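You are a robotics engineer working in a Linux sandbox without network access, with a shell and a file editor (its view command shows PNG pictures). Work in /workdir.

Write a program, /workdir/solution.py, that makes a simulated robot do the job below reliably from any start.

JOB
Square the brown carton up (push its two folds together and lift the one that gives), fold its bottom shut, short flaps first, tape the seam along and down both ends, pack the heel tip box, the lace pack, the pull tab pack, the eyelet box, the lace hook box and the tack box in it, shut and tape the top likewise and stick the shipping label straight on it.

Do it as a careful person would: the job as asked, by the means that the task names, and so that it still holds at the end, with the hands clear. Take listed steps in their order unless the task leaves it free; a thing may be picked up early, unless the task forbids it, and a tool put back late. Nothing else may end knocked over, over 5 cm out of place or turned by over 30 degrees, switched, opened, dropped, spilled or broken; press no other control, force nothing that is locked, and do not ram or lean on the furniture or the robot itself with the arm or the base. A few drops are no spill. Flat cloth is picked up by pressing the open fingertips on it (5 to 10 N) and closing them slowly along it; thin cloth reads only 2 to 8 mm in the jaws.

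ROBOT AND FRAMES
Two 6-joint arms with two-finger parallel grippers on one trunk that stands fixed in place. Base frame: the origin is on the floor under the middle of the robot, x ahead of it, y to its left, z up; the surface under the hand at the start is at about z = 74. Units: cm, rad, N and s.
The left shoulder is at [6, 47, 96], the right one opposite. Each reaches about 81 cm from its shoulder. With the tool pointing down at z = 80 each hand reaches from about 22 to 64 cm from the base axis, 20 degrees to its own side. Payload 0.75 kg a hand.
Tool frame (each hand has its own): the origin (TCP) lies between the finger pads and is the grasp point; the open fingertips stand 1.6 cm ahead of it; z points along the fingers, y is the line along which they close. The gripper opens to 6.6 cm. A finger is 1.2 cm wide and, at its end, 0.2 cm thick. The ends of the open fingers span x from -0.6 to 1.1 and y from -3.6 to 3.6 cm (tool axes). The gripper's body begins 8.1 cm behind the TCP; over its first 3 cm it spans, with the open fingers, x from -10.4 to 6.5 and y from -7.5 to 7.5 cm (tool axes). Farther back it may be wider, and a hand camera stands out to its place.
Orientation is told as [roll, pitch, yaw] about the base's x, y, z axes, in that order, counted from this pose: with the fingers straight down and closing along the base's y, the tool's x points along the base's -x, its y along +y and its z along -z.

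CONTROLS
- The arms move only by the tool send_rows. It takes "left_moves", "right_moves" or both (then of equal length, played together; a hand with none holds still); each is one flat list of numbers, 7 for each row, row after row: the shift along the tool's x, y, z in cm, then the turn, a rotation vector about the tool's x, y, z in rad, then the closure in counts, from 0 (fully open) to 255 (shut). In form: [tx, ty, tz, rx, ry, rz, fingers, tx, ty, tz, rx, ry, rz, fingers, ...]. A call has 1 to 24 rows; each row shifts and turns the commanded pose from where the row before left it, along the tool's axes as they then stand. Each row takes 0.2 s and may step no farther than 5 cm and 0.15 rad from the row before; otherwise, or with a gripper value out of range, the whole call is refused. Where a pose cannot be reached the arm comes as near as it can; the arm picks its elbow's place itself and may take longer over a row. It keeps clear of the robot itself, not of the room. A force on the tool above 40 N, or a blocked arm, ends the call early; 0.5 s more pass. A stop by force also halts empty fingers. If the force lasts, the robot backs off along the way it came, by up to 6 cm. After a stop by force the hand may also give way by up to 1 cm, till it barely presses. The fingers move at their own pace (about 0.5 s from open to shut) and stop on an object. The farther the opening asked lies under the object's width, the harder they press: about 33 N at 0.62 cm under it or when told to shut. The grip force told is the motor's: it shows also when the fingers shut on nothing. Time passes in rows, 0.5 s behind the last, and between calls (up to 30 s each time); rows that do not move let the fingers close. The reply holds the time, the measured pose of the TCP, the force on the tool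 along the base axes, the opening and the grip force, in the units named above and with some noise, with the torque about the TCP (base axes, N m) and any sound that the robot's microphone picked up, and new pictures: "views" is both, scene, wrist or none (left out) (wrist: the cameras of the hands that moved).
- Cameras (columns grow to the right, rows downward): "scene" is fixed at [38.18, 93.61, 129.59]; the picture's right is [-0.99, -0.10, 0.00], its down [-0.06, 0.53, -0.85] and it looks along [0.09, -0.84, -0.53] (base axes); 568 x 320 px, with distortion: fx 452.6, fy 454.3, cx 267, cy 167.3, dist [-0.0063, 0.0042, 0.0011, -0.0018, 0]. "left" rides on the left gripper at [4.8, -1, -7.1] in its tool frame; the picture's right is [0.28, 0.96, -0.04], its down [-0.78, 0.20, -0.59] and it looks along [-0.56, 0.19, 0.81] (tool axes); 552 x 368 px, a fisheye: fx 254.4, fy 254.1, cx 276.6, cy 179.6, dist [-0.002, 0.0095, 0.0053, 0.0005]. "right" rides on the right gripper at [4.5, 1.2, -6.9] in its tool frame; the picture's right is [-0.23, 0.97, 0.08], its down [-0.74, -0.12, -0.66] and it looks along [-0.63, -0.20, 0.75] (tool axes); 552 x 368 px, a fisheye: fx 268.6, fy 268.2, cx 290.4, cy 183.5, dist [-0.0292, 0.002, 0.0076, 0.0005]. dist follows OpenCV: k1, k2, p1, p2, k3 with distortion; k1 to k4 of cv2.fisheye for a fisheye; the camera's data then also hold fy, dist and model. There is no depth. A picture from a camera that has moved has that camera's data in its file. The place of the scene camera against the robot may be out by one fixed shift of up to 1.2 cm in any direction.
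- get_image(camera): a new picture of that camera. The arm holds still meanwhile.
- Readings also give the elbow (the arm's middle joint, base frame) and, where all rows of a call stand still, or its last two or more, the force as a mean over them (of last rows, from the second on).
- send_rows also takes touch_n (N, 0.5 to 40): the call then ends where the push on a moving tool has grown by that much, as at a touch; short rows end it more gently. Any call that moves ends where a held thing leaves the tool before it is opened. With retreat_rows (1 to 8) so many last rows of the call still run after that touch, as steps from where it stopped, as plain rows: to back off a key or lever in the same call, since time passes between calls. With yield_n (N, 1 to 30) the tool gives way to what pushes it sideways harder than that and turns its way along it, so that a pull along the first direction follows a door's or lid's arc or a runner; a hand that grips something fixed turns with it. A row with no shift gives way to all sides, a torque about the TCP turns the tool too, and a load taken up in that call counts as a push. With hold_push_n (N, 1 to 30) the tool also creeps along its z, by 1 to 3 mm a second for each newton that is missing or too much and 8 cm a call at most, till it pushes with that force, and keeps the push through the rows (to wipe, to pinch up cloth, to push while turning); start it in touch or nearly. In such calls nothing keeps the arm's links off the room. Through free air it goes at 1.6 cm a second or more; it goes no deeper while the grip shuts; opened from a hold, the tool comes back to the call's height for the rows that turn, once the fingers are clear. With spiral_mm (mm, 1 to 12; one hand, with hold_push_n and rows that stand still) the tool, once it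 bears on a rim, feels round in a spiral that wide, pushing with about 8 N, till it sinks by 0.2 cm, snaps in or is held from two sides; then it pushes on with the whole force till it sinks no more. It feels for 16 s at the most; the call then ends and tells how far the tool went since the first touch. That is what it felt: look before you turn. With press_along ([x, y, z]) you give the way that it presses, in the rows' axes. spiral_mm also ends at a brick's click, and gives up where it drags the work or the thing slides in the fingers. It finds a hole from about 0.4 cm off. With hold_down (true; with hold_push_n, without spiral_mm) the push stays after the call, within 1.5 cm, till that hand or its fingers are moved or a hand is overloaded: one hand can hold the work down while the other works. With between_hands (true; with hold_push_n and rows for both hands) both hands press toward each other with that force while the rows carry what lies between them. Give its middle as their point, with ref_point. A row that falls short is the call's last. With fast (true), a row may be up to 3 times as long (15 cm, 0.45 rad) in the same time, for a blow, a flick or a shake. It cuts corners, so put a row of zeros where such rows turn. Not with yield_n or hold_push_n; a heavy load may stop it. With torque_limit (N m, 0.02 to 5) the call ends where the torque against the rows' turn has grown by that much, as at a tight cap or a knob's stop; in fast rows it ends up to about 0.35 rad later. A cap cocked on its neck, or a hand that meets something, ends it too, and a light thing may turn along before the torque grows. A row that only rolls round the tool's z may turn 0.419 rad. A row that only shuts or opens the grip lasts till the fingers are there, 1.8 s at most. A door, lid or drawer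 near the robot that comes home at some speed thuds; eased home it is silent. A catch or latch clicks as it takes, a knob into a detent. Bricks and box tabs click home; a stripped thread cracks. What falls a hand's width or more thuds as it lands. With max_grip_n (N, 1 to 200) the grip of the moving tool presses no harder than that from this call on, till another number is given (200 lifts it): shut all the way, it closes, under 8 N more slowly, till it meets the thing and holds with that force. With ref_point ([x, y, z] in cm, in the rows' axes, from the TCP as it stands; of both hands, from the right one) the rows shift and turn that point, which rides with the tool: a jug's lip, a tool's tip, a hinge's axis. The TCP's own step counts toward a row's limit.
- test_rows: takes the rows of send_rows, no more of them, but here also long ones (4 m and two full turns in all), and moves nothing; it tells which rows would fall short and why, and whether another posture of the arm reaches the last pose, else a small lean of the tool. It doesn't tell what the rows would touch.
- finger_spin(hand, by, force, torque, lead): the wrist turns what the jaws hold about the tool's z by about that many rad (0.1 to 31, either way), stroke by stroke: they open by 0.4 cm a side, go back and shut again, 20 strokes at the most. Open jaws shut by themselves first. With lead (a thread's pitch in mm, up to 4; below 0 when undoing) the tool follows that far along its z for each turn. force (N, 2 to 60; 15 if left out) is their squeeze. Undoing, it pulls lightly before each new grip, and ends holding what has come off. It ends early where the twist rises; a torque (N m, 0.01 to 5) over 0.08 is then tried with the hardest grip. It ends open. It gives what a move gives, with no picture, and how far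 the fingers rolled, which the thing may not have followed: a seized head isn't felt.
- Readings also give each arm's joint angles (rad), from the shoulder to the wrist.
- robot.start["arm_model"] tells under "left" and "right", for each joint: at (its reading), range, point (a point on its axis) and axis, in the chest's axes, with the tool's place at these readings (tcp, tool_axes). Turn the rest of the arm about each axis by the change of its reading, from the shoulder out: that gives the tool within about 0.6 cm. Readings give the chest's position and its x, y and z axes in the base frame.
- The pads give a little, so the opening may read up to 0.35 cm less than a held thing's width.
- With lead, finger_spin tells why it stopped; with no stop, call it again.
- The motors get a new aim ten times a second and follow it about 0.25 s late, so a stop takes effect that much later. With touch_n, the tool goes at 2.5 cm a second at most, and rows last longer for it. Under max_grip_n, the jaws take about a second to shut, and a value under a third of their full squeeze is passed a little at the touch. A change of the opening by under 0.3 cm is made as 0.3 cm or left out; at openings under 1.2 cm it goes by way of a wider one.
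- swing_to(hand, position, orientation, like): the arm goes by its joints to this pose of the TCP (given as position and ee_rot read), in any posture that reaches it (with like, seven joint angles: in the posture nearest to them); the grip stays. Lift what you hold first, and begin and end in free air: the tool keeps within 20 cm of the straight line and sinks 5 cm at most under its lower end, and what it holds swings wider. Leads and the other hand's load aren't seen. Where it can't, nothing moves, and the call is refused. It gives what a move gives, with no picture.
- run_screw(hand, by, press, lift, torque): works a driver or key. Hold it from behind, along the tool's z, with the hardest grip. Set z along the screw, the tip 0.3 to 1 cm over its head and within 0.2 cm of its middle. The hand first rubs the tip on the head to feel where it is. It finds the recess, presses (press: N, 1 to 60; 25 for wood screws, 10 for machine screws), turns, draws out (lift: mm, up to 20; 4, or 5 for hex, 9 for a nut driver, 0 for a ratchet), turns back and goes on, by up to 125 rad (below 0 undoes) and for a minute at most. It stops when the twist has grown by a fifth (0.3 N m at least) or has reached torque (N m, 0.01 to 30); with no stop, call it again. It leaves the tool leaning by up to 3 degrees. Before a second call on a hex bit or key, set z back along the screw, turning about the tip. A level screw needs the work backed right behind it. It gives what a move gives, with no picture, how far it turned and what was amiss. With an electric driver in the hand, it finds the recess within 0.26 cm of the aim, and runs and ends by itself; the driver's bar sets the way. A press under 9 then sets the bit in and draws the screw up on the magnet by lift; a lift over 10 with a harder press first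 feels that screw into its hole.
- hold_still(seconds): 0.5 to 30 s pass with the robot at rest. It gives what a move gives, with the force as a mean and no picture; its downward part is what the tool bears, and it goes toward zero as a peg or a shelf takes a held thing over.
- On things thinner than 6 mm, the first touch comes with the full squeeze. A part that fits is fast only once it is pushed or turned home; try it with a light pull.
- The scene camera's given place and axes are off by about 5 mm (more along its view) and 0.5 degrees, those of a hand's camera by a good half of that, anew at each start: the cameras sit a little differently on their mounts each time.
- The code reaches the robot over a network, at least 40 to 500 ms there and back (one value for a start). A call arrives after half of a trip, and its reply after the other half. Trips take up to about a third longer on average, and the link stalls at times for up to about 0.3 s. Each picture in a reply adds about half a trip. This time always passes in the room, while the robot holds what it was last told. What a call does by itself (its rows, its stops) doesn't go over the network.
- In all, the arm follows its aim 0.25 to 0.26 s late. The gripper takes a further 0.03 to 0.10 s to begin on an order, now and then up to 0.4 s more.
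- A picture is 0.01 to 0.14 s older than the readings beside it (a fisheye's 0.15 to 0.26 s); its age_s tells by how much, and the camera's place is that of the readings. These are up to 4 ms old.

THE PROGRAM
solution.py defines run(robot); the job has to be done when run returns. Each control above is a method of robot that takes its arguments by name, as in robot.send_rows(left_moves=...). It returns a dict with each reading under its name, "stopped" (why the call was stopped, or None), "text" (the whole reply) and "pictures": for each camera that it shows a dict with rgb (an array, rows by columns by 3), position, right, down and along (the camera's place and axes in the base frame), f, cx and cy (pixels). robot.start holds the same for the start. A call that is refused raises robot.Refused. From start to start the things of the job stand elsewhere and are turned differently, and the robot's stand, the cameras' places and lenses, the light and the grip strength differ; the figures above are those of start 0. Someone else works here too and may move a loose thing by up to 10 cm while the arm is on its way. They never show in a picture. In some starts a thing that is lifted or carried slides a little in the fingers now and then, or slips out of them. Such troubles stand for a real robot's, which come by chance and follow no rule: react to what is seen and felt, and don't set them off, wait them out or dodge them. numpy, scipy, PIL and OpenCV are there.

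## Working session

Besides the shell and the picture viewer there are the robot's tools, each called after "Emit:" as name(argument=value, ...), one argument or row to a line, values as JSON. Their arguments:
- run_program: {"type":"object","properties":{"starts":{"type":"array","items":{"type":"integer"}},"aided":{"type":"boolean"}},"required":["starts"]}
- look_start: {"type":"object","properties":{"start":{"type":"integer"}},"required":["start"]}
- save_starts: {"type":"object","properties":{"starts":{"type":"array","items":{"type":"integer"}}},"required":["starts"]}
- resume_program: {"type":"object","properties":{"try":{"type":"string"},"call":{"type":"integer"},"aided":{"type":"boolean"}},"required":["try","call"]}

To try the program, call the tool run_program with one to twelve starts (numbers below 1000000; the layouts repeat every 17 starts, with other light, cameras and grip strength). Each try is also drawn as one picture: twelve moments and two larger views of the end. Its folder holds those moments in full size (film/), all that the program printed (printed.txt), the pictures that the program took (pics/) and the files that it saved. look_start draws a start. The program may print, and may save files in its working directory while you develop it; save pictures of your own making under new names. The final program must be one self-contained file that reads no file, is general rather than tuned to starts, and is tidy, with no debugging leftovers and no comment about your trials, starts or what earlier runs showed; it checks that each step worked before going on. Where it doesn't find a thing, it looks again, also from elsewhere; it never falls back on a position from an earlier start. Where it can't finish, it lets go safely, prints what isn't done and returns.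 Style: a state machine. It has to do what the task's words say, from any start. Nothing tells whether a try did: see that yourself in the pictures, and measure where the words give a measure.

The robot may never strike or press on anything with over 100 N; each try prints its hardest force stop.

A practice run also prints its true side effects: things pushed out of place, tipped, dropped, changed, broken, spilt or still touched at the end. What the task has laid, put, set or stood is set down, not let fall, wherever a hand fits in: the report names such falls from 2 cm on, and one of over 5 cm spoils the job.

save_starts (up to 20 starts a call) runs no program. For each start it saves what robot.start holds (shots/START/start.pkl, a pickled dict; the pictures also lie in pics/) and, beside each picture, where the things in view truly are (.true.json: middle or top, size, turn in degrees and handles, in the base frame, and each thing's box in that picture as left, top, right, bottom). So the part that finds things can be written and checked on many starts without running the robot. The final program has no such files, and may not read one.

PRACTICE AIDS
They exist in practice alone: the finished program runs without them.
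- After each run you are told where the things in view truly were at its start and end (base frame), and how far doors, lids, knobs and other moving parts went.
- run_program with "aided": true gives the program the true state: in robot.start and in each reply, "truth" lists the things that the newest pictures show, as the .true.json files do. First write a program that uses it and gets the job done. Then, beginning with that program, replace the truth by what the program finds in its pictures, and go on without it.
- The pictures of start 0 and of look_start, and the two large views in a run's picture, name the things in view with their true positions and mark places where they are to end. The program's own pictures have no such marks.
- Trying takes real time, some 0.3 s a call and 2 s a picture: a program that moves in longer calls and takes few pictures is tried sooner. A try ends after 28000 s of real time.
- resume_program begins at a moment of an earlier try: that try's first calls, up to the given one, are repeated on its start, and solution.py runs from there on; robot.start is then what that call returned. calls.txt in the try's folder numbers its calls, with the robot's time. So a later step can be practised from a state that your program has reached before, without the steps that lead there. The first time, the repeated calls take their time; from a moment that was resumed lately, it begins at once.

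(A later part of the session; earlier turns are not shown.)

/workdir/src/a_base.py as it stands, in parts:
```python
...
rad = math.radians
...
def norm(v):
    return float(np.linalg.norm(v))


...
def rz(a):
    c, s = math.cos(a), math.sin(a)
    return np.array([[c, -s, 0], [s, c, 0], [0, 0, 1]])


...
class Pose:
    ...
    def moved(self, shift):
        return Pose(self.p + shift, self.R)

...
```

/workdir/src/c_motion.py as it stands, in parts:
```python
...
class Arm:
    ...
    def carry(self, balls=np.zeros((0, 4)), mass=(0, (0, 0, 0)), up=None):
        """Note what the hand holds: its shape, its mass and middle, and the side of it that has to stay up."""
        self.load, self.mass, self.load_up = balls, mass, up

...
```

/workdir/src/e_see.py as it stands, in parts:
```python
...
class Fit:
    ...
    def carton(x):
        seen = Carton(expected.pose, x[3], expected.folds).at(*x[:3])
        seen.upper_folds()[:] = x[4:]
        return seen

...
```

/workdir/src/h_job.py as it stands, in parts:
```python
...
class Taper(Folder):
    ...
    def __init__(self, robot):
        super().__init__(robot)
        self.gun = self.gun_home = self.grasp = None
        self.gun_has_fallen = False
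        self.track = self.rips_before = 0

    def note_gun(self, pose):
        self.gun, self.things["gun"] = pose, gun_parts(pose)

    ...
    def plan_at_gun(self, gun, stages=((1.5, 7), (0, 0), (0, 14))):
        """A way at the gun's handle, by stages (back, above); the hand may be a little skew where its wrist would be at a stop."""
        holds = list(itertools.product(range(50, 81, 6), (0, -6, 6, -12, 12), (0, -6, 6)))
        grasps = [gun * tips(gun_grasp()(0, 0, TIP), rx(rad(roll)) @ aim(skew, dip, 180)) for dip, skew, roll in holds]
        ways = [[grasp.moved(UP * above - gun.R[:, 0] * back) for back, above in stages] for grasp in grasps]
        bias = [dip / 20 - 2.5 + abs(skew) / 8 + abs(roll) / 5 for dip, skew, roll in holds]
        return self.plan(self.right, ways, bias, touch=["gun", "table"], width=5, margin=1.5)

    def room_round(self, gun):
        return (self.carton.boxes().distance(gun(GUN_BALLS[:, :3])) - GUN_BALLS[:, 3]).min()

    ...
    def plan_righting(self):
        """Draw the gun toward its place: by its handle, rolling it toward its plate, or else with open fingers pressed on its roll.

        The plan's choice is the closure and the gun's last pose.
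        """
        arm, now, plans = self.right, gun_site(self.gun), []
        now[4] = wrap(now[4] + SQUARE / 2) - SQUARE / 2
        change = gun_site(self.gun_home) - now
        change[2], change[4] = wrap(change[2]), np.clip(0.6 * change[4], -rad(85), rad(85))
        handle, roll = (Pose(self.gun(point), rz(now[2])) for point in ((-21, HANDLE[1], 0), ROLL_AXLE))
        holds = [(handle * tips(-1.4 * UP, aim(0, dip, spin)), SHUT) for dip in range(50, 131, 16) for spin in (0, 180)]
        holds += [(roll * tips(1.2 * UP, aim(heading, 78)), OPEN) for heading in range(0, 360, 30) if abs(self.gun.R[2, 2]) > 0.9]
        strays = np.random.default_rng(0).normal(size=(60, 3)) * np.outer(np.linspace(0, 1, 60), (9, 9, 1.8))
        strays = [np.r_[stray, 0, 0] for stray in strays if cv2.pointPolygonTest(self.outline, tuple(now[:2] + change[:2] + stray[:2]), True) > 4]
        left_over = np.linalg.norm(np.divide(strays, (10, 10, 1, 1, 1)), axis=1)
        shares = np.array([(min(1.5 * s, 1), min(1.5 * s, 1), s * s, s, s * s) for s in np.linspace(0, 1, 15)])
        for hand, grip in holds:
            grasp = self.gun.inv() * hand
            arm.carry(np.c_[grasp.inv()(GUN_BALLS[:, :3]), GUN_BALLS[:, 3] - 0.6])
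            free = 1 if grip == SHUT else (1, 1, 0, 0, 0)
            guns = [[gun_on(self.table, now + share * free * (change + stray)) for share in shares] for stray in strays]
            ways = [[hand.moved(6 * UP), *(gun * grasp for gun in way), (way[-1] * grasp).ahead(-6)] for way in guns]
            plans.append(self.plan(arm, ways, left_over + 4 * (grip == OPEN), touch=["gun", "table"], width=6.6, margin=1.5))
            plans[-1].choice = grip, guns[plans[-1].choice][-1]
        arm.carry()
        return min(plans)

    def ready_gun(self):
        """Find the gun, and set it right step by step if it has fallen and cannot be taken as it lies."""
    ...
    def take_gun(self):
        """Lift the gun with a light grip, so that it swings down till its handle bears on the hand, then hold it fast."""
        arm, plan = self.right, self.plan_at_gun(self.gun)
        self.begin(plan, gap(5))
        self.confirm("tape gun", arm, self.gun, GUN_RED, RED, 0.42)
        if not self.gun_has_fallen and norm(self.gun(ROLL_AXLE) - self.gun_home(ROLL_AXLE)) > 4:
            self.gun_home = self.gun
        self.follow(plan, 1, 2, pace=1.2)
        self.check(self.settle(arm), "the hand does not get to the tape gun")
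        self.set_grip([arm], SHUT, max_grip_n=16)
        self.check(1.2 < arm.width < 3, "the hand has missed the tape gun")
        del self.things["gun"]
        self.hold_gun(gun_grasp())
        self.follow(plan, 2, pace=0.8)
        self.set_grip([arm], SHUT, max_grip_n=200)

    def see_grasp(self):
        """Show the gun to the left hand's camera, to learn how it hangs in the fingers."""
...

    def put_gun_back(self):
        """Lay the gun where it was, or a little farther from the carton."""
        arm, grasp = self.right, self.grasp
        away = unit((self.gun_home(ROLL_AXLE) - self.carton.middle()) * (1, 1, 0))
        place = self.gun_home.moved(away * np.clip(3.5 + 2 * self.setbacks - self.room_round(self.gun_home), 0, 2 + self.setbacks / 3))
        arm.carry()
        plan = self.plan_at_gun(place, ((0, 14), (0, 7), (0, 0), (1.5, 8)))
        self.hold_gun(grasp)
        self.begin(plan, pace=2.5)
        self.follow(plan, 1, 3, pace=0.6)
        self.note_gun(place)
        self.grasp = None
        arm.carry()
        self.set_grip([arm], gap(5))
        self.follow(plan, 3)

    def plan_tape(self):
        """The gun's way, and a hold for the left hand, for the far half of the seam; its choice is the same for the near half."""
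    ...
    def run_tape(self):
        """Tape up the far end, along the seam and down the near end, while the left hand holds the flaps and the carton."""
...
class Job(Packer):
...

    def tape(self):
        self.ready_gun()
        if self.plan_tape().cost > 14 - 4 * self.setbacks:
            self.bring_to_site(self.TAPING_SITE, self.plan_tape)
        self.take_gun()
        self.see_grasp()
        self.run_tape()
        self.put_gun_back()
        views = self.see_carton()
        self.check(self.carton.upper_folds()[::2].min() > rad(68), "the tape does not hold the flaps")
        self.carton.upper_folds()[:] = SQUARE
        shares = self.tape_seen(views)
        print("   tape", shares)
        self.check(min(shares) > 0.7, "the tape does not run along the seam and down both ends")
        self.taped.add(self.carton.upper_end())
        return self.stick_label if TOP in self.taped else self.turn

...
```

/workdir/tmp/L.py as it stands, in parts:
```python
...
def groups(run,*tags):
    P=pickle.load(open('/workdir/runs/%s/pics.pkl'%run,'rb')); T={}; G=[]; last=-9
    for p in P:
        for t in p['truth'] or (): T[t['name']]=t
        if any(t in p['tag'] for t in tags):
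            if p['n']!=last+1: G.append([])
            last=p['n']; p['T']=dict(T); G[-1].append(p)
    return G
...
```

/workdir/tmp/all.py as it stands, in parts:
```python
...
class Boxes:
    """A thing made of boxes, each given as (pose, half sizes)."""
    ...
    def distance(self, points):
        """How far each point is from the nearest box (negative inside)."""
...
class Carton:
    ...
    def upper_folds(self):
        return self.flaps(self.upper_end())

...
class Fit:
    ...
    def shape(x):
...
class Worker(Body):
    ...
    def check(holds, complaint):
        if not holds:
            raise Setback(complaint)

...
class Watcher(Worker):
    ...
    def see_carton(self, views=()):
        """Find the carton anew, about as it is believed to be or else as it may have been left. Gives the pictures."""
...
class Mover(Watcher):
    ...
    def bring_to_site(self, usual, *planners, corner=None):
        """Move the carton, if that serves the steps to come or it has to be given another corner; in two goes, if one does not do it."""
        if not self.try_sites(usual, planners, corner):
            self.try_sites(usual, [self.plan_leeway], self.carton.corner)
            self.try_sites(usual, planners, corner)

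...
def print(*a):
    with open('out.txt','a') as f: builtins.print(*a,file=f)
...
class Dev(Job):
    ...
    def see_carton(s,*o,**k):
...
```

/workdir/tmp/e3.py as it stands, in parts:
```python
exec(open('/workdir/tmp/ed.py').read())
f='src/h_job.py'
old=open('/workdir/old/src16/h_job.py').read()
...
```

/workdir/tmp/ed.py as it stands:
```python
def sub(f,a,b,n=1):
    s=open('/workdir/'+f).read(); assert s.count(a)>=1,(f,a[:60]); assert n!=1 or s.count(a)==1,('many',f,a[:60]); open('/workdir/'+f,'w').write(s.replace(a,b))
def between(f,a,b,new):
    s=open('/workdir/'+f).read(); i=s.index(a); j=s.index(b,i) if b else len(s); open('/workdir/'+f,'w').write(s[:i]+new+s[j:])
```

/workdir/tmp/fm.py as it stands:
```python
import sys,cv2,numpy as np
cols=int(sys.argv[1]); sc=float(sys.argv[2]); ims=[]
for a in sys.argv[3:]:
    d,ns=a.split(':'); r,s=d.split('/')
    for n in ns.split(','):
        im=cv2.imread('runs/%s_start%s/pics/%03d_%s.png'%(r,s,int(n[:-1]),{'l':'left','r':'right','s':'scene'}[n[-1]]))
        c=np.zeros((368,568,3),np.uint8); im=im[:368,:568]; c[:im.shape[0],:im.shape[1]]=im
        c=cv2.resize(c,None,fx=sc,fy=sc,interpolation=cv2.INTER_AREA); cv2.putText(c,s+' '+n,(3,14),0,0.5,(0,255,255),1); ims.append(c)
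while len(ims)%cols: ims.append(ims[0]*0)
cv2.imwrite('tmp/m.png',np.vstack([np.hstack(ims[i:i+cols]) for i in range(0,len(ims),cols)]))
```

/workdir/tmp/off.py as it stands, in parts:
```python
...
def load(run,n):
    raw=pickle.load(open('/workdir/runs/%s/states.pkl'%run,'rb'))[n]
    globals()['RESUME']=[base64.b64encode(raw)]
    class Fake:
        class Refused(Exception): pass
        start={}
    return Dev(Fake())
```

Emit:
resume_program(
  try="138_start360",
  call=328,
)

```text
start 360: the program ran to its end; ended at 687 s after 3 calls; force stops 0; side effects: order gun is still touched; picture: runs/140_start360/film.png
truly, at the start (base frame, cm): brown carton middle [44.0, 9.2, 74.8], turned -90.0 degrees; heel tip box middle [63.6, 41.4, 76.9], turned 78.0 degrees; brown carton inside top [39.5, 9.2, 83.5], turned -90.0 degrees; lace pack middle [52.8, 44.0, 76.5], turned -23.0 degrees; pull tab pack middle [61.2, 32.9, 76.3], turned -13.0 degrees; eyelet box middle [49.2, 34.3, 76.7], turned -102.0 degrees; lace hook box middle [52.1, 51.6, 76.7], turned -94.0 degrees; tack box middle [62.6, 50.8, 76.6], turned 62.0 degrees; shipping label middle [72.4, -27.5, 82.1], turned -101.0 degrees; brown carton back bottom flap middle [34.5, -7.8, 75.8], turned to 0.0 degrees (shut 90.0, open 0.0); brown carton back wall middle [43.9, -7.8, 75.8], turned to 178.0 degrees (shut 90.0, open 0.0); brown carton front bottom flap middle [34.6, 9.2, 74.8], turned to 0.0 degrees (shut 90.0, open 0.0); brown carton left bottom flap middle [35.0, 12.7, 75.5], turned to 0.0 degrees (shut 90.0, open 0.0); brown carton left wall middle [44.0, 12.7, 75.5], turned to 2.0 degrees (shut 90.0, open 0.0); brown carton back top flap middle [53.3, -7.9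, 75.8], turned to 0.0 degrees (shut 90.0, open 0.0); brown carton front top flap middle [53.4, 9.1, 74.8], turned to 0.0 degrees (shut 90.0, open 0.0)
truly, at the end (base frame, cm): brown carton middle [41.5, -19.1, 88.5], turned -25.0 degrees; heel tip box middle [63.6, 41.4, 76.9], turned 78.0 degrees; brown carton inside top [45.3, -11.3, 93.0], turned -25.0 degrees; lace pack middle [52.8, 44.0, 76.5], turned -23.0 degrees; pull tab pack middle [61.2, 32.9, 76.3], turned -13.0 degrees; eyelet box middle [49.2, 34.3, 76.7], turned -102.0 degrees; lace hook box middle [52.1, 51.6, 76.7], turned -94.0 degrees; tack box middle [62.6, 50.8, 76.6], turned 62.0 degrees; shipping label middle [72.4, -27.5, 82.1], turned -101.0 degrees; red tape gun middle [51.4, -28.8, 94.9], turned -4.0 degrees; brown carton left bottom flap middle [38.4, -8.2, 93.4], turned to 90.0 degrees (shut 90.0, open 0.0); brown carton back bottom flap middle [47.7, -7.7, 93.6], turned to 90.2 degrees (shut 90.0, open 0.0); brown carton back wall middle [49.5, -3.7, 88.6], turned to 92.3 degrees (shut 90.0, open 0.0); brown carton left wall middle [34.5, -6.2, 88.8], turned to 87.7 degrees (shut 90.0, open 0.0); brown carton front bottom flap middle [43.4, -15.3, 93.6], turned to 90.2 degrees (shut 90.0, open 0.0); brown carton right bottom flap middle [52.8, -14.7, 93.0], turned to 90.0 degrees (shut 90.0, open 0.0)
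truly, parts that move: brown carton back bottom flap turns from 90 (shut) to 0 (open) degrees: 0 at the start, 0 to 90.2 on the way, 90.2 at the end; brown carton back wall turns from 90 (shut) to 0 (open) degrees: 178 at the start, 92.3 to 178 on the way, 92.3 at the end; brown carton front bottom flap turns from 90 (shut) to 0 (open) degrees: 0 at the start, 0 to 90.2 on the way, 90.2 at the end; brown carton left bottom flap turns from 90 (shut) to 0 (open) degrees: 0 at the start, 0 to 90 on the way, 90 at the end; brown carton left wall turns from 90 (shut) to 0 (open) degrees: 2 at the start, 2 to 87.7 on the way, 87.7 at the end; brown carton back top flap turns from 90 (shut) to 0 (open) degrees: 0 at the start, 0 to 0 on the way, 0 at the end; brown carton front top flap turns from 90 (shut) to 0 (open) degrees: 0 at the start, 0 to 0 on the way, 0 at the end; brown carton right bottom flap turns from 90 (shut) to 0 (open) degrees: 90 at the start, 90 to 90 on the way, 90 at the end
```

```bash
cd /workdir && ls runs/140_start360/pics; python3 - <<'E'
import cv2,glob,numpy as np
ims=[cv2.imread(f) for f in sorted(glob.glob('/workdir/runs/140_start360/pics/*.png'))][-3:]
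out=[]
for im in ims:
    c=np.zeros((368,568,3),np.uint8); c[:im.shape[0],:im.shape[1]]=im; out.append(c)
out.append(out[0]*0)
cv2.imwrite('/workdir/tmp/m.png',np.vstack([np.hstack(out[:2]),np.hstack(out[2:])]))
E
```

```text
375_scene.json
375_scene.png
376_left.json
376_left.png
377_right.json
377_right.png
```

View /workdir/tmp/m.png

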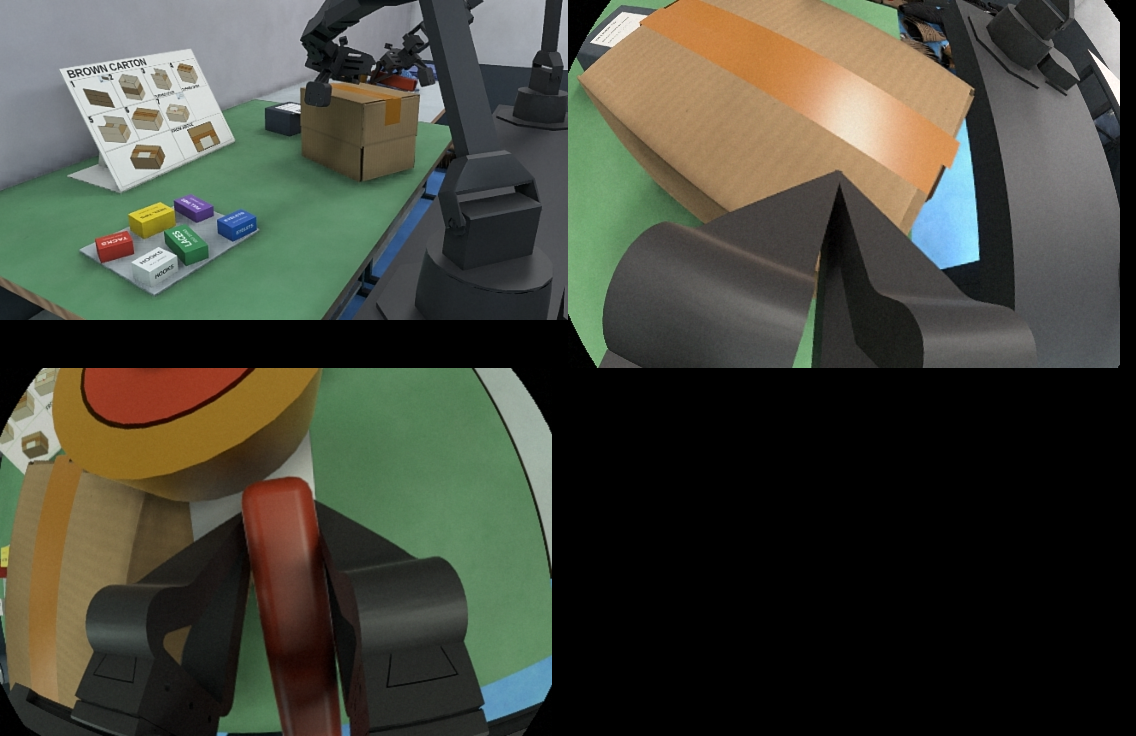

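```bash
cd /workdir && cat runs/138_start360/printed.txt; awk '{printf "%s:%s:%s ", $1,$2,substr($4,1,2)}' runs/138_start360/calls.txt | cut -c1900-; ls runs/138_start360/pics/*.png | xargs -n1 basename | tr '\n' ' '; python3 - <<'E'
import json,glob
for f in glob.glob('/workdir/shots/3/pics/*scene*.true.json')+glob.glob('/workdir/shots/3/*scene*.true.json'):
    for t in json.load(open(f)):
        if 'gun' in t['name']: print(t)
import cv2,numpy as np
ims=[cv2.imread('/workdir/runs/138_start360/film/'+n) for n in ('07_370s.png','08_465s.png','09_551s.png','10_608s.png')]
cv2.imwrite('/workdir/tmp/m.png',np.vstack([np.hstack(ims[:2]),np.hstack(ims[2:])]))
E
```

```text
tape: the right arm does not get through
tape: the right arm does not get through
tape: the right arm does not get through
tape: the right arm does not get through
tape: the right arm does not get through
let_go: the right arm does not get through
Not done: shutting and taping the bottom, packing the heel tip box, packing the lace pack, packing the pull tab pack, packing the eyelet box, packing the lace hook box, packing the tack box, shutting and taping the top, sticking the label on straight
69.5:se 160:369.6:ge 161:369.7:ge 162:369.8:ge 163:374.4:se 164:374.4:ge 165:379.2:se 166:383.4:se 167:383.5:ge 168:385.3:se 169:386.1:se 170:388.5:se 171:392.7:se 172:393.9:se 173:396.9:se 174:401.4:se 175:404.8:se 176:404.9:ge 177:407.8:se 178:407.9:ge 179:411.3:se 180:414.5:se 181:418.5:se 182:418.6:ge 183:421.2:se 184:422.0:se 185:422.9:se 186:423.7:se 187:424.4:se 188:425.2:se 189:426.0:se 190:427.4:se 191:428.2:se 192:430.0:se 193:430.7:se 194:432.6:se 195:435.2:se 196:436.8:se 197:438.8:se 198:440.6:se 199:442.4:se 200:443.8:se 201:448.9:se 202:450.5:se 203:451.3:se 204:452.1:se 205:452.8:se 206:455.2:se 207:457.8:se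 208:460.4:se 209:465.0:se 210:469.6:se 211:471.0:se 212:471.9:se 213:472.9:se 214:474.5:se 215:475.3:se 216:476.1:se 217:477.8:se 218:482.0:se 219:485.2:se 220:488.4:se 221:489.8:se 222:493.7:se 223:497.3:se 224:498.1:sw 225:499.3:se 226:500.2:sw 227:501.4:se 228:502.2:sw 229:503.4:se 230:504.3:sw 231:505.5:se 232:506.4:sw 233:507.5:se 234:508.4:sw 235:509.6:se 236:510.4:sw 237:511.6:se 238:512.4:sw 239:513.6:se 240:514.5:sw 241:515.5:se 242:516.3:sw 243:517.3:se 244:518.2:sw 245:519.1:se 246:524.5:se 247:525.7:se 248:527.3:se 249:528.7:se 250:530.3:se 251:531.5:se 252:533.1:se 253:536.1:se 254:536.2:ge 255:536.3:ge 256:536.5:ge 257:540.8:se 258:540.9:ge 259:546.4:se 260:551.2:se 261:551.3:ge 262:553.1:se 263:554.7:se 264:556.5:se 265:558.3:se 266:563.4:se 267:563.5:ge 268:563.6:ge 269:563.7:ge 270:573.5:se 271:577.1:se 272:577.2:ge 273:579.0:se 274:579.8:se 275:580.6:se 276:581.4:se 277:583.8:se 278:587.9:se 279:589.1:se 280:593.4:se 281:595.4:se 282:595.5:ge 283:598.4:se 284:598.5:ge 285:604.0:se 286:608.2:se 287:608.3:ge 288:610.9:se 289:611.7:se 290:612.5:se 291:613.3:se 292:614.1:se 293:614.8:se 294:615.6:se 295:617.1:se 296:617.9:se 297:619.8:se 298:621.7:se 299:624.3:se 300:625.9:se 301:627.9:se 302:629.7:se 303:631.5:se 304:632.8:se 305:638.3:se 306:639.9:se 307:640.7:se 308:641.5:se 309:642.3:se 310:644.5:se 311:646.9:se 312:649.5:se 313:654.1:se 314:658.9:se 315:660.2:se 316:661.1:se 317:662.1:se 318:662.9:se 319:664.5:se 320:666.1:se 321:670.7:se 322:673.9:se 323:677.1:se 324:678.2:se 325:681.7:se 326:684.7:se 327:685.5:sw 328:686.8:se 329:687.7:sw 330:688.9:se 331:689.7:sw 332:690.9:se 333:691.8:sw 334:692.9:se 335:693.8:sw 336:695.0:se 337:695.8:sw 338:697.0:se 339:697.9:sw 340:699.0:se 341:699.9:sw 342:701.1:se 343:701.9:sw 344:705.4:se 345:708.5:se 
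000_left.png 000_right.png 000_scene.png 004_left.png 006_right.png 007_scene.png 010_left.png 011_right.png 014_left.png 015_right.png 019_left.png 021_left.png 026_left.png 028_left.png 032_left.png 035_left.png 039_left.png 043_left.png 049_right.png 051_right.png 053_right.png 056_right.png 060_right.png 062_right.png 066_right.png 072_right.png 077_left.png 079_left.png 081_left.png 088_scene.png 100_left.png 101_right.png 102_scene.png 104_scene.png 125_left.png 126_right.png 127_scene.png 129_scene.png 140_left.png 141_right.png 142_scene.png 144_scene.png 152_left.png 153_right.png 154_scene.png 158_scene.png 164_left.png 165_right.png 166_scene.png 170_scene.png 178_left.png 179_right.png 180_scene.png 183_scene.png 189_left.png 190_right.png 191_scene.png 193_right.png 196_right.png 206_left.png 208_left.png 213_scene.png 289_left.png 290_right.png 291_scene.png 293_right.png 296_scene.png 302_left.png 303_right.png 304_scene.png 307_right.png 318_left.png 320_left.png 323_scene.png Traceback (most recent call last):
  File "<stdin>", line 4, in <module>
TypeError: string indices must be integers, not 'str'
```

View /workdir/tmp/m.png

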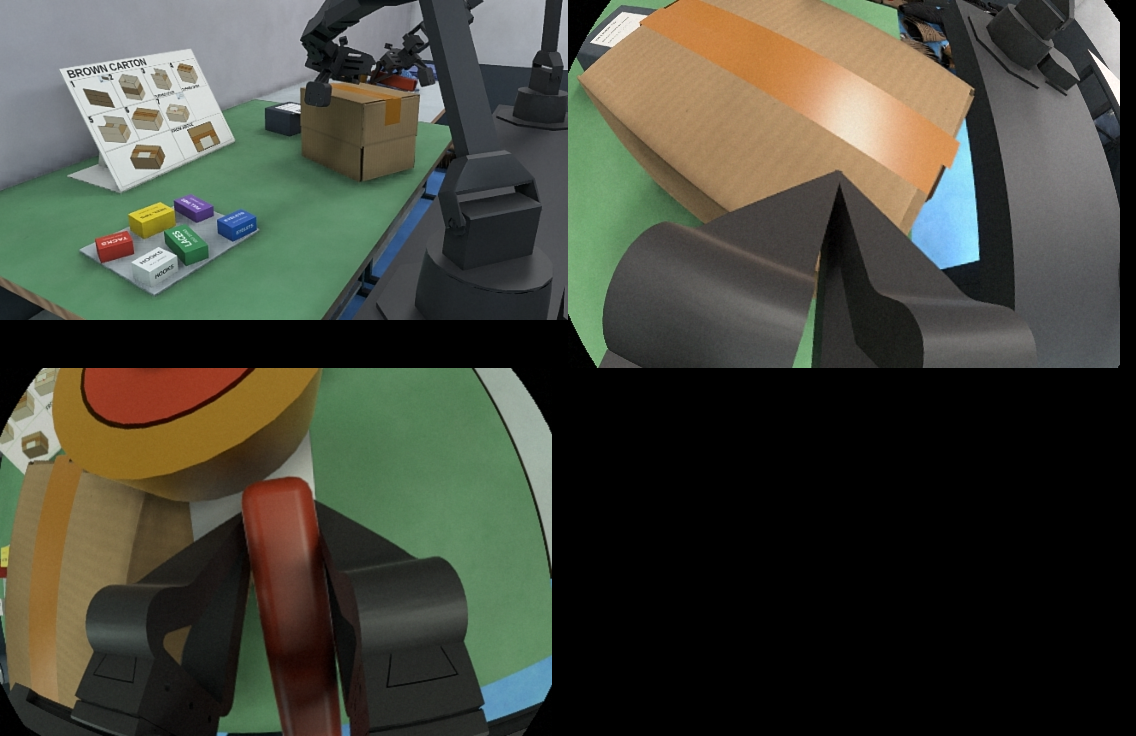

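```bash
cd /workdir && python3 - <<'E'
import json,glob
for f in glob.glob('/workdir/shots/3/**/*.true.json',recursive=True):
    d=json.load(open(f))
    L=d if isinstance(d,list) else [v for v in d.values() if isinstance(v,list)][0]
    for t in L:
        if isinstance(t,dict) and 'gun' in t.get('name',''): print(f,t)
import cv2,numpy as np
ims=[cv2.imread('/workdir/runs/138_start360/film/'+n) for n in ('07_370s.png','08_465s.png','09_551s.png','10_608s.png')]
cv2.imwrite('/workdir/tmp/m2.png',np.vstack([np.hstack(ims[:2]),np.hstack(ims[2:])]))
E
python3 tmp/fm.py 3 0.75 138/360:193r,213s,291s,293r,307r,323s
```

```text
(no output)
```

View /workdir/tmp/m.png

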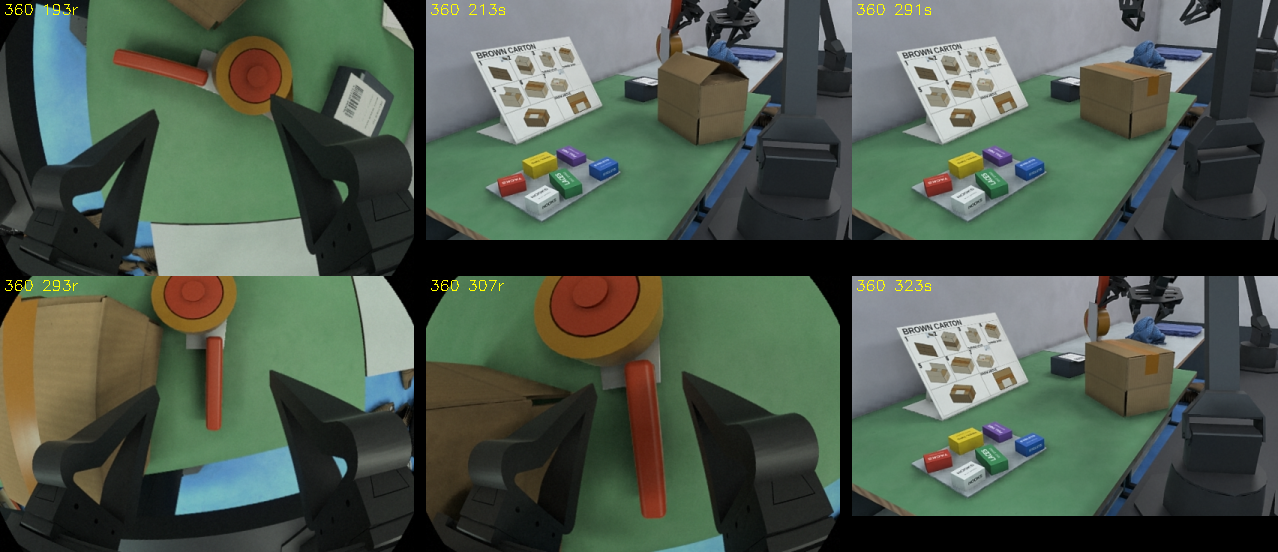

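Emit:
resume_program(
  try="138_start360",
  call=287,
)

```text
start 360: the program ran to its end; ended at 609 s after 3 calls; force stops 1, the hardest at 40 N; side effects: order gun is still touched; picture: runs/141_start360/film.png
truly, at the start (base frame, cm): brown carton middle [44.0, 9.2, 74.8], turned -90.0 degrees; heel tip box middle [63.6, 41.4, 76.9], turned 78.0 degrees; brown carton inside top [39.5, 9.2, 83.5], turned -90.0 degrees; lace pack middle [52.8, 44.0, 76.5], turned -23.0 degrees; pull tab pack middle [61.2, 32.9, 76.3], turned -13.0 degrees; eyelet box middle [49.2, 34.3, 76.7], turned -102.0 degrees; lace hook box middle [52.1, 51.6, 76.7], turned -94.0 degrees; tack box middle [62.6, 50.8, 76.6], turned 62.0 degrees; shipping label middle [72.4, -27.5, 82.1], turned -101.0 degrees; brown carton back bottom flap middle [34.5, -7.8, 75.8], turned to 0.0 degrees (shut 90.0, open 0.0); brown carton back wall middle [43.9, -7.8, 75.8], turned to 178.0 degrees (shut 90.0, open 0.0); brown carton front bottom flap middle [34.6, 9.2, 74.8], turned to 0.0 degrees (shut 90.0, open 0.0); brown carton left bottom flap middle [35.0, 12.7, 75.5], turned to 0.0 degrees (shut 90.0, open 0.0); brown carton left wall middle [44.0, 12.7, 75.5], turned to 2.0 degrees (shut 90.0, open 0.0); brown carton back top flap middle [53.3, -7.9, 75.8], turned to 0.0 degrees (shut 90.0, open 0.0); brown carton front top flap middle [53.4, 9.1, 74.8], turned to 0.0 degrees (shut 90.0, open 0.0)
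truly, at the end (base frame, cm): brown carton middle [37.6, -17.3, 88.3], turned -31.0 degrees; heel tip box middle [63.6, 41.4, 76.9], turned 78.0 degrees; brown carton inside top [42.1, -9.9, 92.7], turned -31.0 degrees; lace pack middle [52.8, 44.0, 76.5], turned -23.0 degrees; pull tab pack middle [61.2, 32.9, 76.3], turned -13.0 degrees; eyelet box middle [49.2, 34.3, 76.7], turned -102.0 degrees; lace hook box middle [52.1, 51.6, 76.7], turned -94.0 degrees; tack box middle [62.6, 50.8, 76.6], turned 62.0 degrees; shipping label middle [72.4, -27.5, 82.1], turned -101.0 degrees; red tape gun middle [58.4, -20.6, 102.2], turned -40.0 degrees; brown carton left bottom flap middle [35.6, -6.1, 92.9], turned to 89.9 degrees (shut 90.0, open 0.0); brown carton front bottom flap middle [39.8, -13.6, 93.3], turned to 90.2 degrees (shut 90.0, open 0.0); brown carton back bottom flap middle [44.9, -6.5, 93.3], turned to 90.2 degrees (shut 90.0, open 0.0); brown carton left wall middle [32.0, -3.7, 88.3], turned to 87.8 degrees (shut 90.0, open 0.0); brown carton right bottom flap middle [49.2, -14.1, 92.9], turned to 89.9 degrees (shut 90.0, open 0.0); brown carton right wall middle [52.8, -16.4, 88.3], turned to 87.8 degrees (shut 90.0, open 0.0)
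truly, parts that move: brown carton back bottom flap turns from 90 (shut) to 0 (open) degrees: 0 at the start, 0 to 90.3 on the way, 90.2 at the end; brown carton back wall turns from 90 (shut) to 0 (open) degrees: 178 at the start, 47.6 to 178 on the way, 92.2 at the end; brown carton front bottom flap turns from 90 (shut) to 0 (open) degrees: 0 at the start, -0.7 to 90.3 on the way, 90.2 at the end; brown carton left bottom flap turns from 90 (shut) to 0 (open) degrees: 0 at the start, -1.1 to 142.6 on the way, 89.9 at the end; brown carton left wall turns from 90 (shut) to 0 (open) degrees: 2 at the start, 2 to 132.4 on the way, 87.8 at the end; brown carton back top flap turns from 90 (shut) to 0 (open) degrees: 0 at the start, -0.7 to 2.3 on the way, 1 at the end; brown carton front top flap turns from 90 (shut) to 0 (open) degrees: 0 at the start, -1.2 to 1.7 on the way, 0.9 at the end; brown carton left top flap turns from 90 (shut) to 0 (open) degrees: 0 at the start, 0 to 0 on the way, 0 at the end
```

```bash
cd /workdir && cat > tmp/slide.py <<'E'
import glob,re,numpy as np,sys
out={'b':[],'t':[]}
for f in sorted(glob.glob('runs/*/out.txt')):
    r=int(f.split('/')[1].split('_')[0])
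    if r<int(sys.argv[1]): continue
    last=None; armed=False
    for l in open(f):
        m=re.match(r'\s+seen\s+\(([-\d.]+) ([-\d.]+) ([-\d.]+)\) yaw ([-\d.]+) up ([-\d.]+)',l)
        if 'wall 19.5' in l: armed=True
        if m:
            v=np.array(list(map(float,m.groups())))
            if armed and last is not None:
                d=v-last; out['b' if v[4]<0 else 't'].append((round(np.hypot(*d[:2]),1),round(d[0],1),round(d[1],1),round((d[3]+90)%180-90),f.split('/')[1]))
            armed=False; last=v
for k,v in out.items():
    v.sort(); print(k,len(v),np.percentile([a[0] for a in v],[25,50,75,90])); print([tuple(map(str,a)) for a in v[-8:]])
E
python3 tmp/slide.py 85; cat src/g_fold.py | sed -n 1,135p
```

```text
b 39 [0.35 0.5  0.75 1.04]
[('0.8', '0.6', '-0.5', '1', '107_start323'), ('0.8', '0.7', '-0.4', '1', '098_start306'), ('0.9', '0.5', '-0.7', '0', '107_start328'), ('0.9', '0.6', '-0.7', '1', '098_start314'), ('1.6', '1.3', '-1.0', '2', '098_start308'), ('2.3', '2.0', '-1.1', '4', '123_start333'), ('3.0', '2.7', '-1.2', '4', '130_start340'), ('3.2', '2.9', '-1.3', '4', '123_start340')]
t 39 [0.4 0.4 0.6 0.7]
[('0.7', '0.5', '-0.5', '0', '089_start210'), ('0.7', '0.5', '-0.5', '0', '098_start306'), ('0.7', '0.5', '-0.5', '0', '098_start308'), ('0.7', '0.5', '-0.5', '0', '098_start315'), ('0.7', '0.6', '-0.3', '0', '089_start217'), ('0.8', '0.6', '-0.5', '0', '089_start213'), ('0.8', '0.6', '-0.5', '0', '089_start214'), ('1.0', '0.6', '-0.8', '0', '098_start315')]


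# ---- The steps of the job ----

class Mover(Watcher):
    """Bringing the carton to a place where the hands have room for the next step."""
    # Where the arms reach best for each kind of work: x, y and yaw.
    FLAT_SITE, FOLDING_SITE, PACKING_SITE, TAPING_SITE = (41, -2, -90), (43, 0, -90), (41, 8, -78), (42, -10, -35)

    def cost_at(self, carton, planners):
        was, self.carton, cost = self.carton, carton, 0.0
        for planner in planners:
            cost += planner().cost if cost < self.limit else 0
        self.carton = was
        return cost

    def leeway(self, carton):
        """How far a carton is from the nearest thing, or from hanging too far over the table's edge."""
        boxes = carton.boxes()
        spots = np.array(list(itertools.product(np.linspace(-1, 1, 9), [0], np.linspace(-1, 1, 4))))
        points = boxes.p[:, None] + np.einsum("bij,bcj->bci", boxes.R, spots * boxes.half[:, None])
        inside = min(cv2.pointPolygonTest(self.outline, (x, y), True) for x, y, _ in boxes.corners()[:4, [0, 1]].reshape(-1, 3))
        return min(Boxes(sum(self.things.values(), FRAME)).distance(points).min(), inside + 2.5)

    def plan_shift(self, there):
        stages = [self.carton.toward(there, s) for s in np.linspace(0, 1, 5)]
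        if not there.stands():
            return self.plan_drag(stages)
        upright = [k for k in range(4) if abs(there.upper_folds()[k]) < 0.25]
        if self.carton.corner != there.corner:
            return self.plan_each({arm: self.pinches(stages, [self.carton.short_toward(arm)], [0]) for arm in self.arms.values()},
                                  without=["carton"], width=4)
        if FRONT in upright or BACK in upright:
            ways = self.pinches(stages, [k for k in upright if k in (FRONT, BACK)], (-8, -4, 0, 4, 8))
            bias = [3 * (1 + way[1].R[2, 2]) + 0.05 * norm(way[1].p - self.carton.middle()) - 0.6 for way in ways]
            return min(self.plan(arm, ways, bias, without=["carton"], width=4) for arm in self.arms.values())
        return self.plan_carry(stages)

    def plan_drag(self, stages):
        """Both hands press on the flat carton."""
        frames = [Pose((*carton.middle()[:2], self.table + 2 * CARD + above), rz(wrap(yaw_of(carton.pose) + SQUARE, math.pi)))
                  for carton, above in [(stages[0], 5)] + [(carton, 0.2) for carton in stages] + [(stages[-1], 5)]]
        ways = {arm: [[frame * tips((x, -arm.link.sign * y, 0), aim(arm.link.sign * heading, 79), 0.25) for frame in frames]
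                      for x in (0, -8) for y in (12, 17) for heading in (90, 45)] for arm in self.arms.values()}
        return self.plan_each(ways, bias=np.repeat((0, 1), 4), touch=["table"], without=["carton"], width=6.6)

    @staticmethod
    def pinches(stages, flaps, places):
        """Ways for a hand that comes from above round an upright flap."""
        stages = [(stages[0], 6)] + [(carton, 0) for carton in stages] + [(stages[-1], 6)]
        return [[carton.crease(k, carton.upper_folds()[k]) * tips((along, 0, FLAP - 3.3 + above), ry(rad(180 + tilt)) @ rz(rad(spin)))
                 for carton, above in stages] for k in flaps for along in places for tilt in range(-45, 46, 15) for spin in (0, 180)]

    def plan_carry(self, stages):
        """Both open hands astride two opposite upright edges."""
        def hands(carton, loose, dip, spin, diagonal):
            frame = Pose((*carton.middle()[:2], max(carton.middle()[2] - 1, self.table + 6)), rz(yaw_of(carton.pose) + half_turn))
            headings = [90 + 90 * s - 45 * diagonal for s in (-1, 1)]
            return tuple(frame * tips((s * (LONG / 2 + CARD), -s * diagonal * (SHORT / 2 + CARD), 0), aim(heading, dip, spin), 0.25)
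                         .moved(rz(rad(heading))[:, 0] * (3.3 - loose)) for s, heading in zip((-1, 1), headings))

        half_turn = math.pi * (stages[2].pose.R[1, 0] > 0)
        ways = [[hands(stages[0], 6, *hold)] + [hands(carton, -0.6, *hold) for carton in stages] + [hands(stages[-1], 6, *hold)]
                for hold in itertools.product((15, 30, 45), (0, 180), (1, -1))]
        return self.plan_both(ways, without=["carton"], width=6.6)

    def plan_leeway(self):
        return Plan(max(4 - self.leeway(self.carton), 0) / 2, {}, {})

    def bring_to_site(self, usual, *planners, corner=None):
        """Move the carton, if that serves the steps to come or it has to be given another corner; in two goes, if one does not do it."""
        if not self.try_sites(usual, planners, corner):
            self.try_sites(usual, [self.plan_leeway], self.carton.corner)
            self.try_sites(usual, planners, corner)

    def try_sites(self, usual, planners, corner=None):
        """Shift the carton to the best site that is found round the usual one. Tells whether it then stands at one that will do."""
        here, shape = self.carton, Carton(self.carton.pose, corner or self.carton.corner, self.carton.folds)
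        middle, spread = vec(*usual[:2], yaw_of(here.pose) + wrap(rad(usual[2]) - yaw_of(here.pose), math.pi)), vec(10, 12, 0.5)
        strays = np.random.default_rng(0).uniform(-1.7, 1.7, (5000, 3))
        least, best, tried = math.inf if corner else self.cost_at(here, planners) - 1, None, np.full((1, 3), 9.0)
        needed = min(0.3, self.leeway(here) - 0.5)
        for spacing, stray in itertools.product((0.6, 0.3, 0.1), [np.zeros(3)] + sorted(strays, key=norm)):
            if stray @ stray + 0.7 + len(tried) / 25 > least or len(tried) > 200 or np.linalg.norm(tried - stray, axis=1).min() < spacing:
                continue
            there = shape.at(*middle + stray * spread)
            if self.leeway(there) > 0.5 and all(self.leeway(here.toward(there, s)) > needed for s in (0.5, 0.25, 0.75)):
                tried = np.vstack([tried, stray])
                cost = stray @ stray + max(2 - self.leeway(there), 0) ** 2 + self.cost_at(there, planners)
                plan = self.plan_shift(there) if cost < least else None
                if plan and plan.cost < self.limit and cost + plan.cost / 2 < least:
                    least, best = cost + plan.cost / 2, (plan, there)
        print("   site", len(tried), least)
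        if best:
            self.shift(*best)
        return least < 2 * self.limit

    def shift(self, plan, there):
        pinched = plan.width < 6
        self.park(*(arm for arm in self.arms.values() if arm not in plan.ways))
        self.begin(plan, gap(plan.width))
        self.confirm_carton()
        self.follow(plan, 1, 2, pace=1.2)
        if pinched:
            self.set_grip(plan.ways, SHUT)
        self.doubts.append(self.carton.toward(there, 0.5))
        self.carton = there
        for here in (1, 3):
            if not there.stands():
                self.press(dict.fromkeys(plan.ways, -UP), 22, 1.3)
            self.go(self.pressed_on(plan, here, here + 3), pace=0.9)
        if pinched:
            self.set_grip(plan.ways, gap(plan.width))
        self.follow(plan, -1, pace=1.2)
        self.see_carton()


class Folder(Mover):
    """Opening, turning and folding the carton."""
    # Stages as (corner, share of the skid, the stop's dip, depth under the fold, push).
    RISING = ((20, 0, 68, 0, 2.6), (35, 0, 66, 0, 1.9), (50, 0.25, 58, 0, 1.4), (65, 0.7, 50, 0, 1.2), (80, 1, 42, 0.5, 1.0), (94, 1, 37, 1.3, 0.8))
    # Stages as (corner, depth under the fold, push).
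    BENDING = ((104, 1.1, 0.7), (116, 0.6, 0.5), (126, 0.2, 0.3), (134, 0, 0.2), (130, 0, 0.2), (110, 0, 0.2), (100, -0.5, 0), (85, -4, 0))
    # Stages as (fold of a flap, the fingertips' distance from it).
    CREASING = ((0, 4), (0, 1), (20, 0), (40, 0), (60, 0), (80, 0), (95, 0), (103, 0), (80, 0), (55, 1), (40, 4))

    def along_carton(self):
        """The arm at the carton's left wall and the one at its right wall."""
        return (self.left, self.right)[::1 if self.carton.pose.R[1, 0] < 0 else -1]

    def opened(self, skid):
        return Carton(self.carton.pose * Pose((skid, 0, 0)), rad(80))

    def at_folds(self, finger, corner, foot=0.0, deep=0.0, push=0.0, lifts=(-0.25, 0.0), dip=68):
        """One hand as a stop at the fold that stays down, and one astride the fold that gives, a finger (1 or -1) so deep under it.
```

```bash
cd /workdir && cat tmp/ed.py && grep -n "class View" -A32 src/e_see.py | head -60 && grep -n "GUN_BALLS\|^ROLL_AXLE\|^HANDLE" src/[ab]_*.py && cat exp/tp4.py
```

```text
def sub(f,a,b,n=1):
    s=open('/workdir/'+f).read(); assert s.count(a)>=1,(f,a[:60]); assert n!=1 or s.count(a)==1,('many',f,a[:60]); open('/workdir/'+f,'w').write(s.replace(a,b))
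def between(f,a,b,new):
    s=open('/workdir/'+f).read(); i=s.index(a); j=s.index(b,i) if b else len(s); open('/workdir/'+f,'w').write(s[:i]+new+s[j:])
30:class View(Camera):
31-    """A picture as the program uses it: with the posture it was taken in and what of the robot is in it."""
32-    COARSE = 4
33-
34-    def __init__(self, data, eye, arms):
35-        super().__init__(data)
36-        self.eye, self.given = eye, self.pose
37-        if eye.arm:
38-            self.reading = eye.arm.reading
39-            self.given = eye.arm.link.frames(self.reading)[2].inv() * self.pose
40-        self.place()
41-        self.colour = cv2.GaussianBlur(self.rgb.astype(np.float32), (0, 0), 0.7)
42-        self.coarse = np.mgrid[:self.h:self.COARSE, :self.w:self.COARSE][::-1].transpose(1, 2, 0)
43-        self.cover = self.robot_depth(arms)
44-
45-    def place(self):
46-        arm, mount = self.eye.arm, self.eye.mount
47-        self.pose = Pose(self.given.p + mount[:3], turn(mount[3:]) @ self.given.R)
48-        if arm:
49-            self.pose = arm.link.frames(self.reading + arm.offsets)[2] * self.pose
50-
51-    def robot_depth(self, arms):
52-        """How far the camera sees, on a coarse grid, before it meets the robot or the rim of its lens."""
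53-        rays = self.rays(self.coarse.reshape(-1, 2))
54-        depth = np.minimum(Boxes(FRAME).depths(self.pose.p, rays).min(0), 999)
55-        for arm in arms:
56-            middles, radii = arm.balls(arm.q, loaded=False)
57-            away = np.linalg.norm(middles - self.pose.p, axis=1)
58-            along = rays @ (middles - self.pose.p).T
59-            hit = (along > 0) & (away ** 2 - along ** 2 < (radii + 0.008 * away) ** 2) & (away > radii + 1.5)
60-            depth = np.minimum(depth, np.where(hit, along - radii, 999).min(1))
61-        depth = depth.reshape(self.coarse.shape[:2]) * (cv2.blur(self.colour.max(2), (9, 9))[::self.COARSE, ::self.COARSE] > 9)
62-        return cv2.erode(depth.astype(np.float32), np.ones((3, 3)))
src/b_model.py:183:ROLL_AXLE, HANDLE = vec(-10.5, 6.05, 0), vec(-23.3, 3.3, 0)
src/b_model.py:189:GUN_BALLS = np.array([(0, 0, w, 1.25) for w in (-1.6, 0, 1.6)] + [(-1.7, 1.7, w, 1.2) for w in (-1.6, 0, 1.6)] + [(-4.6, 2.7, 0, 2.8)]
def main(d):
    for a in d.arms.values(): a.read(d.reply); d.anchor(a)
    d.pic('scene','left','right'); d.carton=d.true_carton() or d.carton; d.doubts=[]; d.see_carton()
    n=[0]
    def until():
        n[0]+=1; return n[0]>1
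    d.until=until
    roll=d.roll
    def r(*st):
        roll(*st); gunchk(d,'%.1f/%.1f'%(st[-1][0],st[-1][2]))
    Dev.roll=lambda s,*st: r(*st)
    d.TRIES=1
    d.give_up=lambda:None
    d.snap=lambda:None
    d.run()
```

```bash
cd /workdir && python3 - <<'E'
import sys; sys.path.insert(0,'tmp')
from ed import *
f='src/h_job.py'
between(f,'    def put_gun_back(self):','        arm.carry()\n        plan = self.plan_at_gun(place','''    def place_for_gun(self):
        """Where the gun was, or a little aside if the carton has come near; farther aside only while it is still needed."""
        things = Boxes(sum(self.things.values(), FRAME))

        def cost(gun):
            free = (things.distance(gun(GUN_BALLS[:, :3])) - GUN_BALLS[:, 3]).min()
            inside = cv2.pointPolygonTest(self.outline, tuple(gun(ROLL_AXLE)[:2]), True)
            lacking = np.maximum((3.5 + self.setbacks - self.room_round(gun), 2 - free, 6 - inside), 0)
            return norm(gun.p - self.gun_home.p) + lacking @ lacking

        farthest = 2 + self.setbacks / 3 if self.taped else 7
        return min((self.gun_home.moved(far * rz(rad(heading))[:, 0])
                    for far in np.linspace(0, farthest, 10) for heading in range(0, 360, 20)), key=cost)

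    def put_gun_back(self):
        arm, grasp, place = self.right, self.grasp, self.place_for_gun()
''')
sub(f,'''        self.note_gun(place)
        self.grasp = None
''','''        self.note_gun(place)
        self.grasp, self.gun_left = None, place
''')
sub(f,'self.gun = self.gun_home = self.grasp = None\n        self.gun_has_fallen = False','self.gun = self.gun_home = self.gun_left = self.grasp = None\n        self.gun_has_fallen = self.tape_laid = False')
sub(f,'norm(self.gun(ROLL_AXLE) - self.gun_home(ROLL_AXLE)) > 4:','norm(self.gun(ROLL_AXLE) - (self.gun_left or self.gun_home)(ROLL_AXLE)) > 4:')
between(f,'    def tape(self):','        self.check(self.carton.upper_folds()[::2].min() > rad(68)','''    def tape(self):
        if not self.tape_laid:
            self.ready_gun()
            if self.plan_tape().cost > 14 - 4 * self.setbacks:
                self.bring_to_site(self.TAPING_SITE, self.plan_tape)
            self.take_gun()
            self.see_grasp()
            self.run_tape()
            self.tape_laid = True
            self.see_carton()
            self.put_gun_back()
        views = self.see_carton()
        self.tape_laid = False
''')
E
grep -n "gun_home\|gun_left" src/*.py; grep -n "class Pose" -A40 src/a_base.py | grep -n "__len__\|__bool__"; grep -n "def fit_carton" -A42 src/e_see.py
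```

```text
src/h_job.py:26:        self.gun = self.gun_home = self.gun_left = self.grasp = None
src/h_job.py:65:        change = gun_site(self.gun_home) - now
src/h_job.py:109:        if not self.gun_has_fallen and norm(self.gun(ROLL_AXLE) - (self.gun_left or self.gun_home)(ROLL_AXLE)) > 4:
src/h_job.py:110:            self.gun_home = self.gun
src/h_job.py:144:            return norm(gun.p - self.gun_home.p) + lacking @ lacking
src/h_job.py:147:        return min((self.gun_home.moved(far * rz(rad(heading))[:, 0])
src/h_job.py:158:        self.grasp, self.gun_left = None, place
src/h_job.py:534:        self.gun_home = self.search("tape gun", self.right, near, 35, lambda views: find_gun(views, near, 30), self.views)[0]
src/h_job.py:535:        self.note_gun(self.gun_home)
383:def fit_carton(views, expected, taped, shift=(0, 0, 0)):
384-    """The fit of a carton that is about as expected, and that carton; taped are the ends that are known to be shut."""
385-    def carton(x):
386-        seen = Carton(expected.pose, x[3], expected.folds).at(*x[:3])
387-        seen.upper_folds()[:] = x[4:]
388-        return seen
389-
390-    loose = expected.stands() and expected.upper_end() not in taped
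391-    spread = [4, 4, 0.3, 0.02 if taped or expected.is_flat() else 0.25] + [0.3 if loose else 0.02] * 4
392-    start = np.r_[expected.site() + shift, expected.corner, expected.upper_folds()]
393-    fit = Fit(views, lambda x: carton(x).boxes(), start, spread, CARDBOARD, 0.8, 1.0).run(50, 35, 20, 10, 6)
394-    folds = np.radians(np.arange(-32, 108, 4))
395-    for i, flap in enumerate(expected.upper_parts() if loose else (), 4):
396-        support = []
397-        for fit.x[i] in folds:
398-            more = fit.x[i] - start[i]
399-            support.append(fit.support(flap) - min((more / 0.2) ** 2, 6) - 20 * max(more - 0.5, 0))
400-        fit.x[i] = fit.start[i] = folds[np.argmax(support)]
401-    return fit.run(5, 3, 3), carton(fit.x)
```

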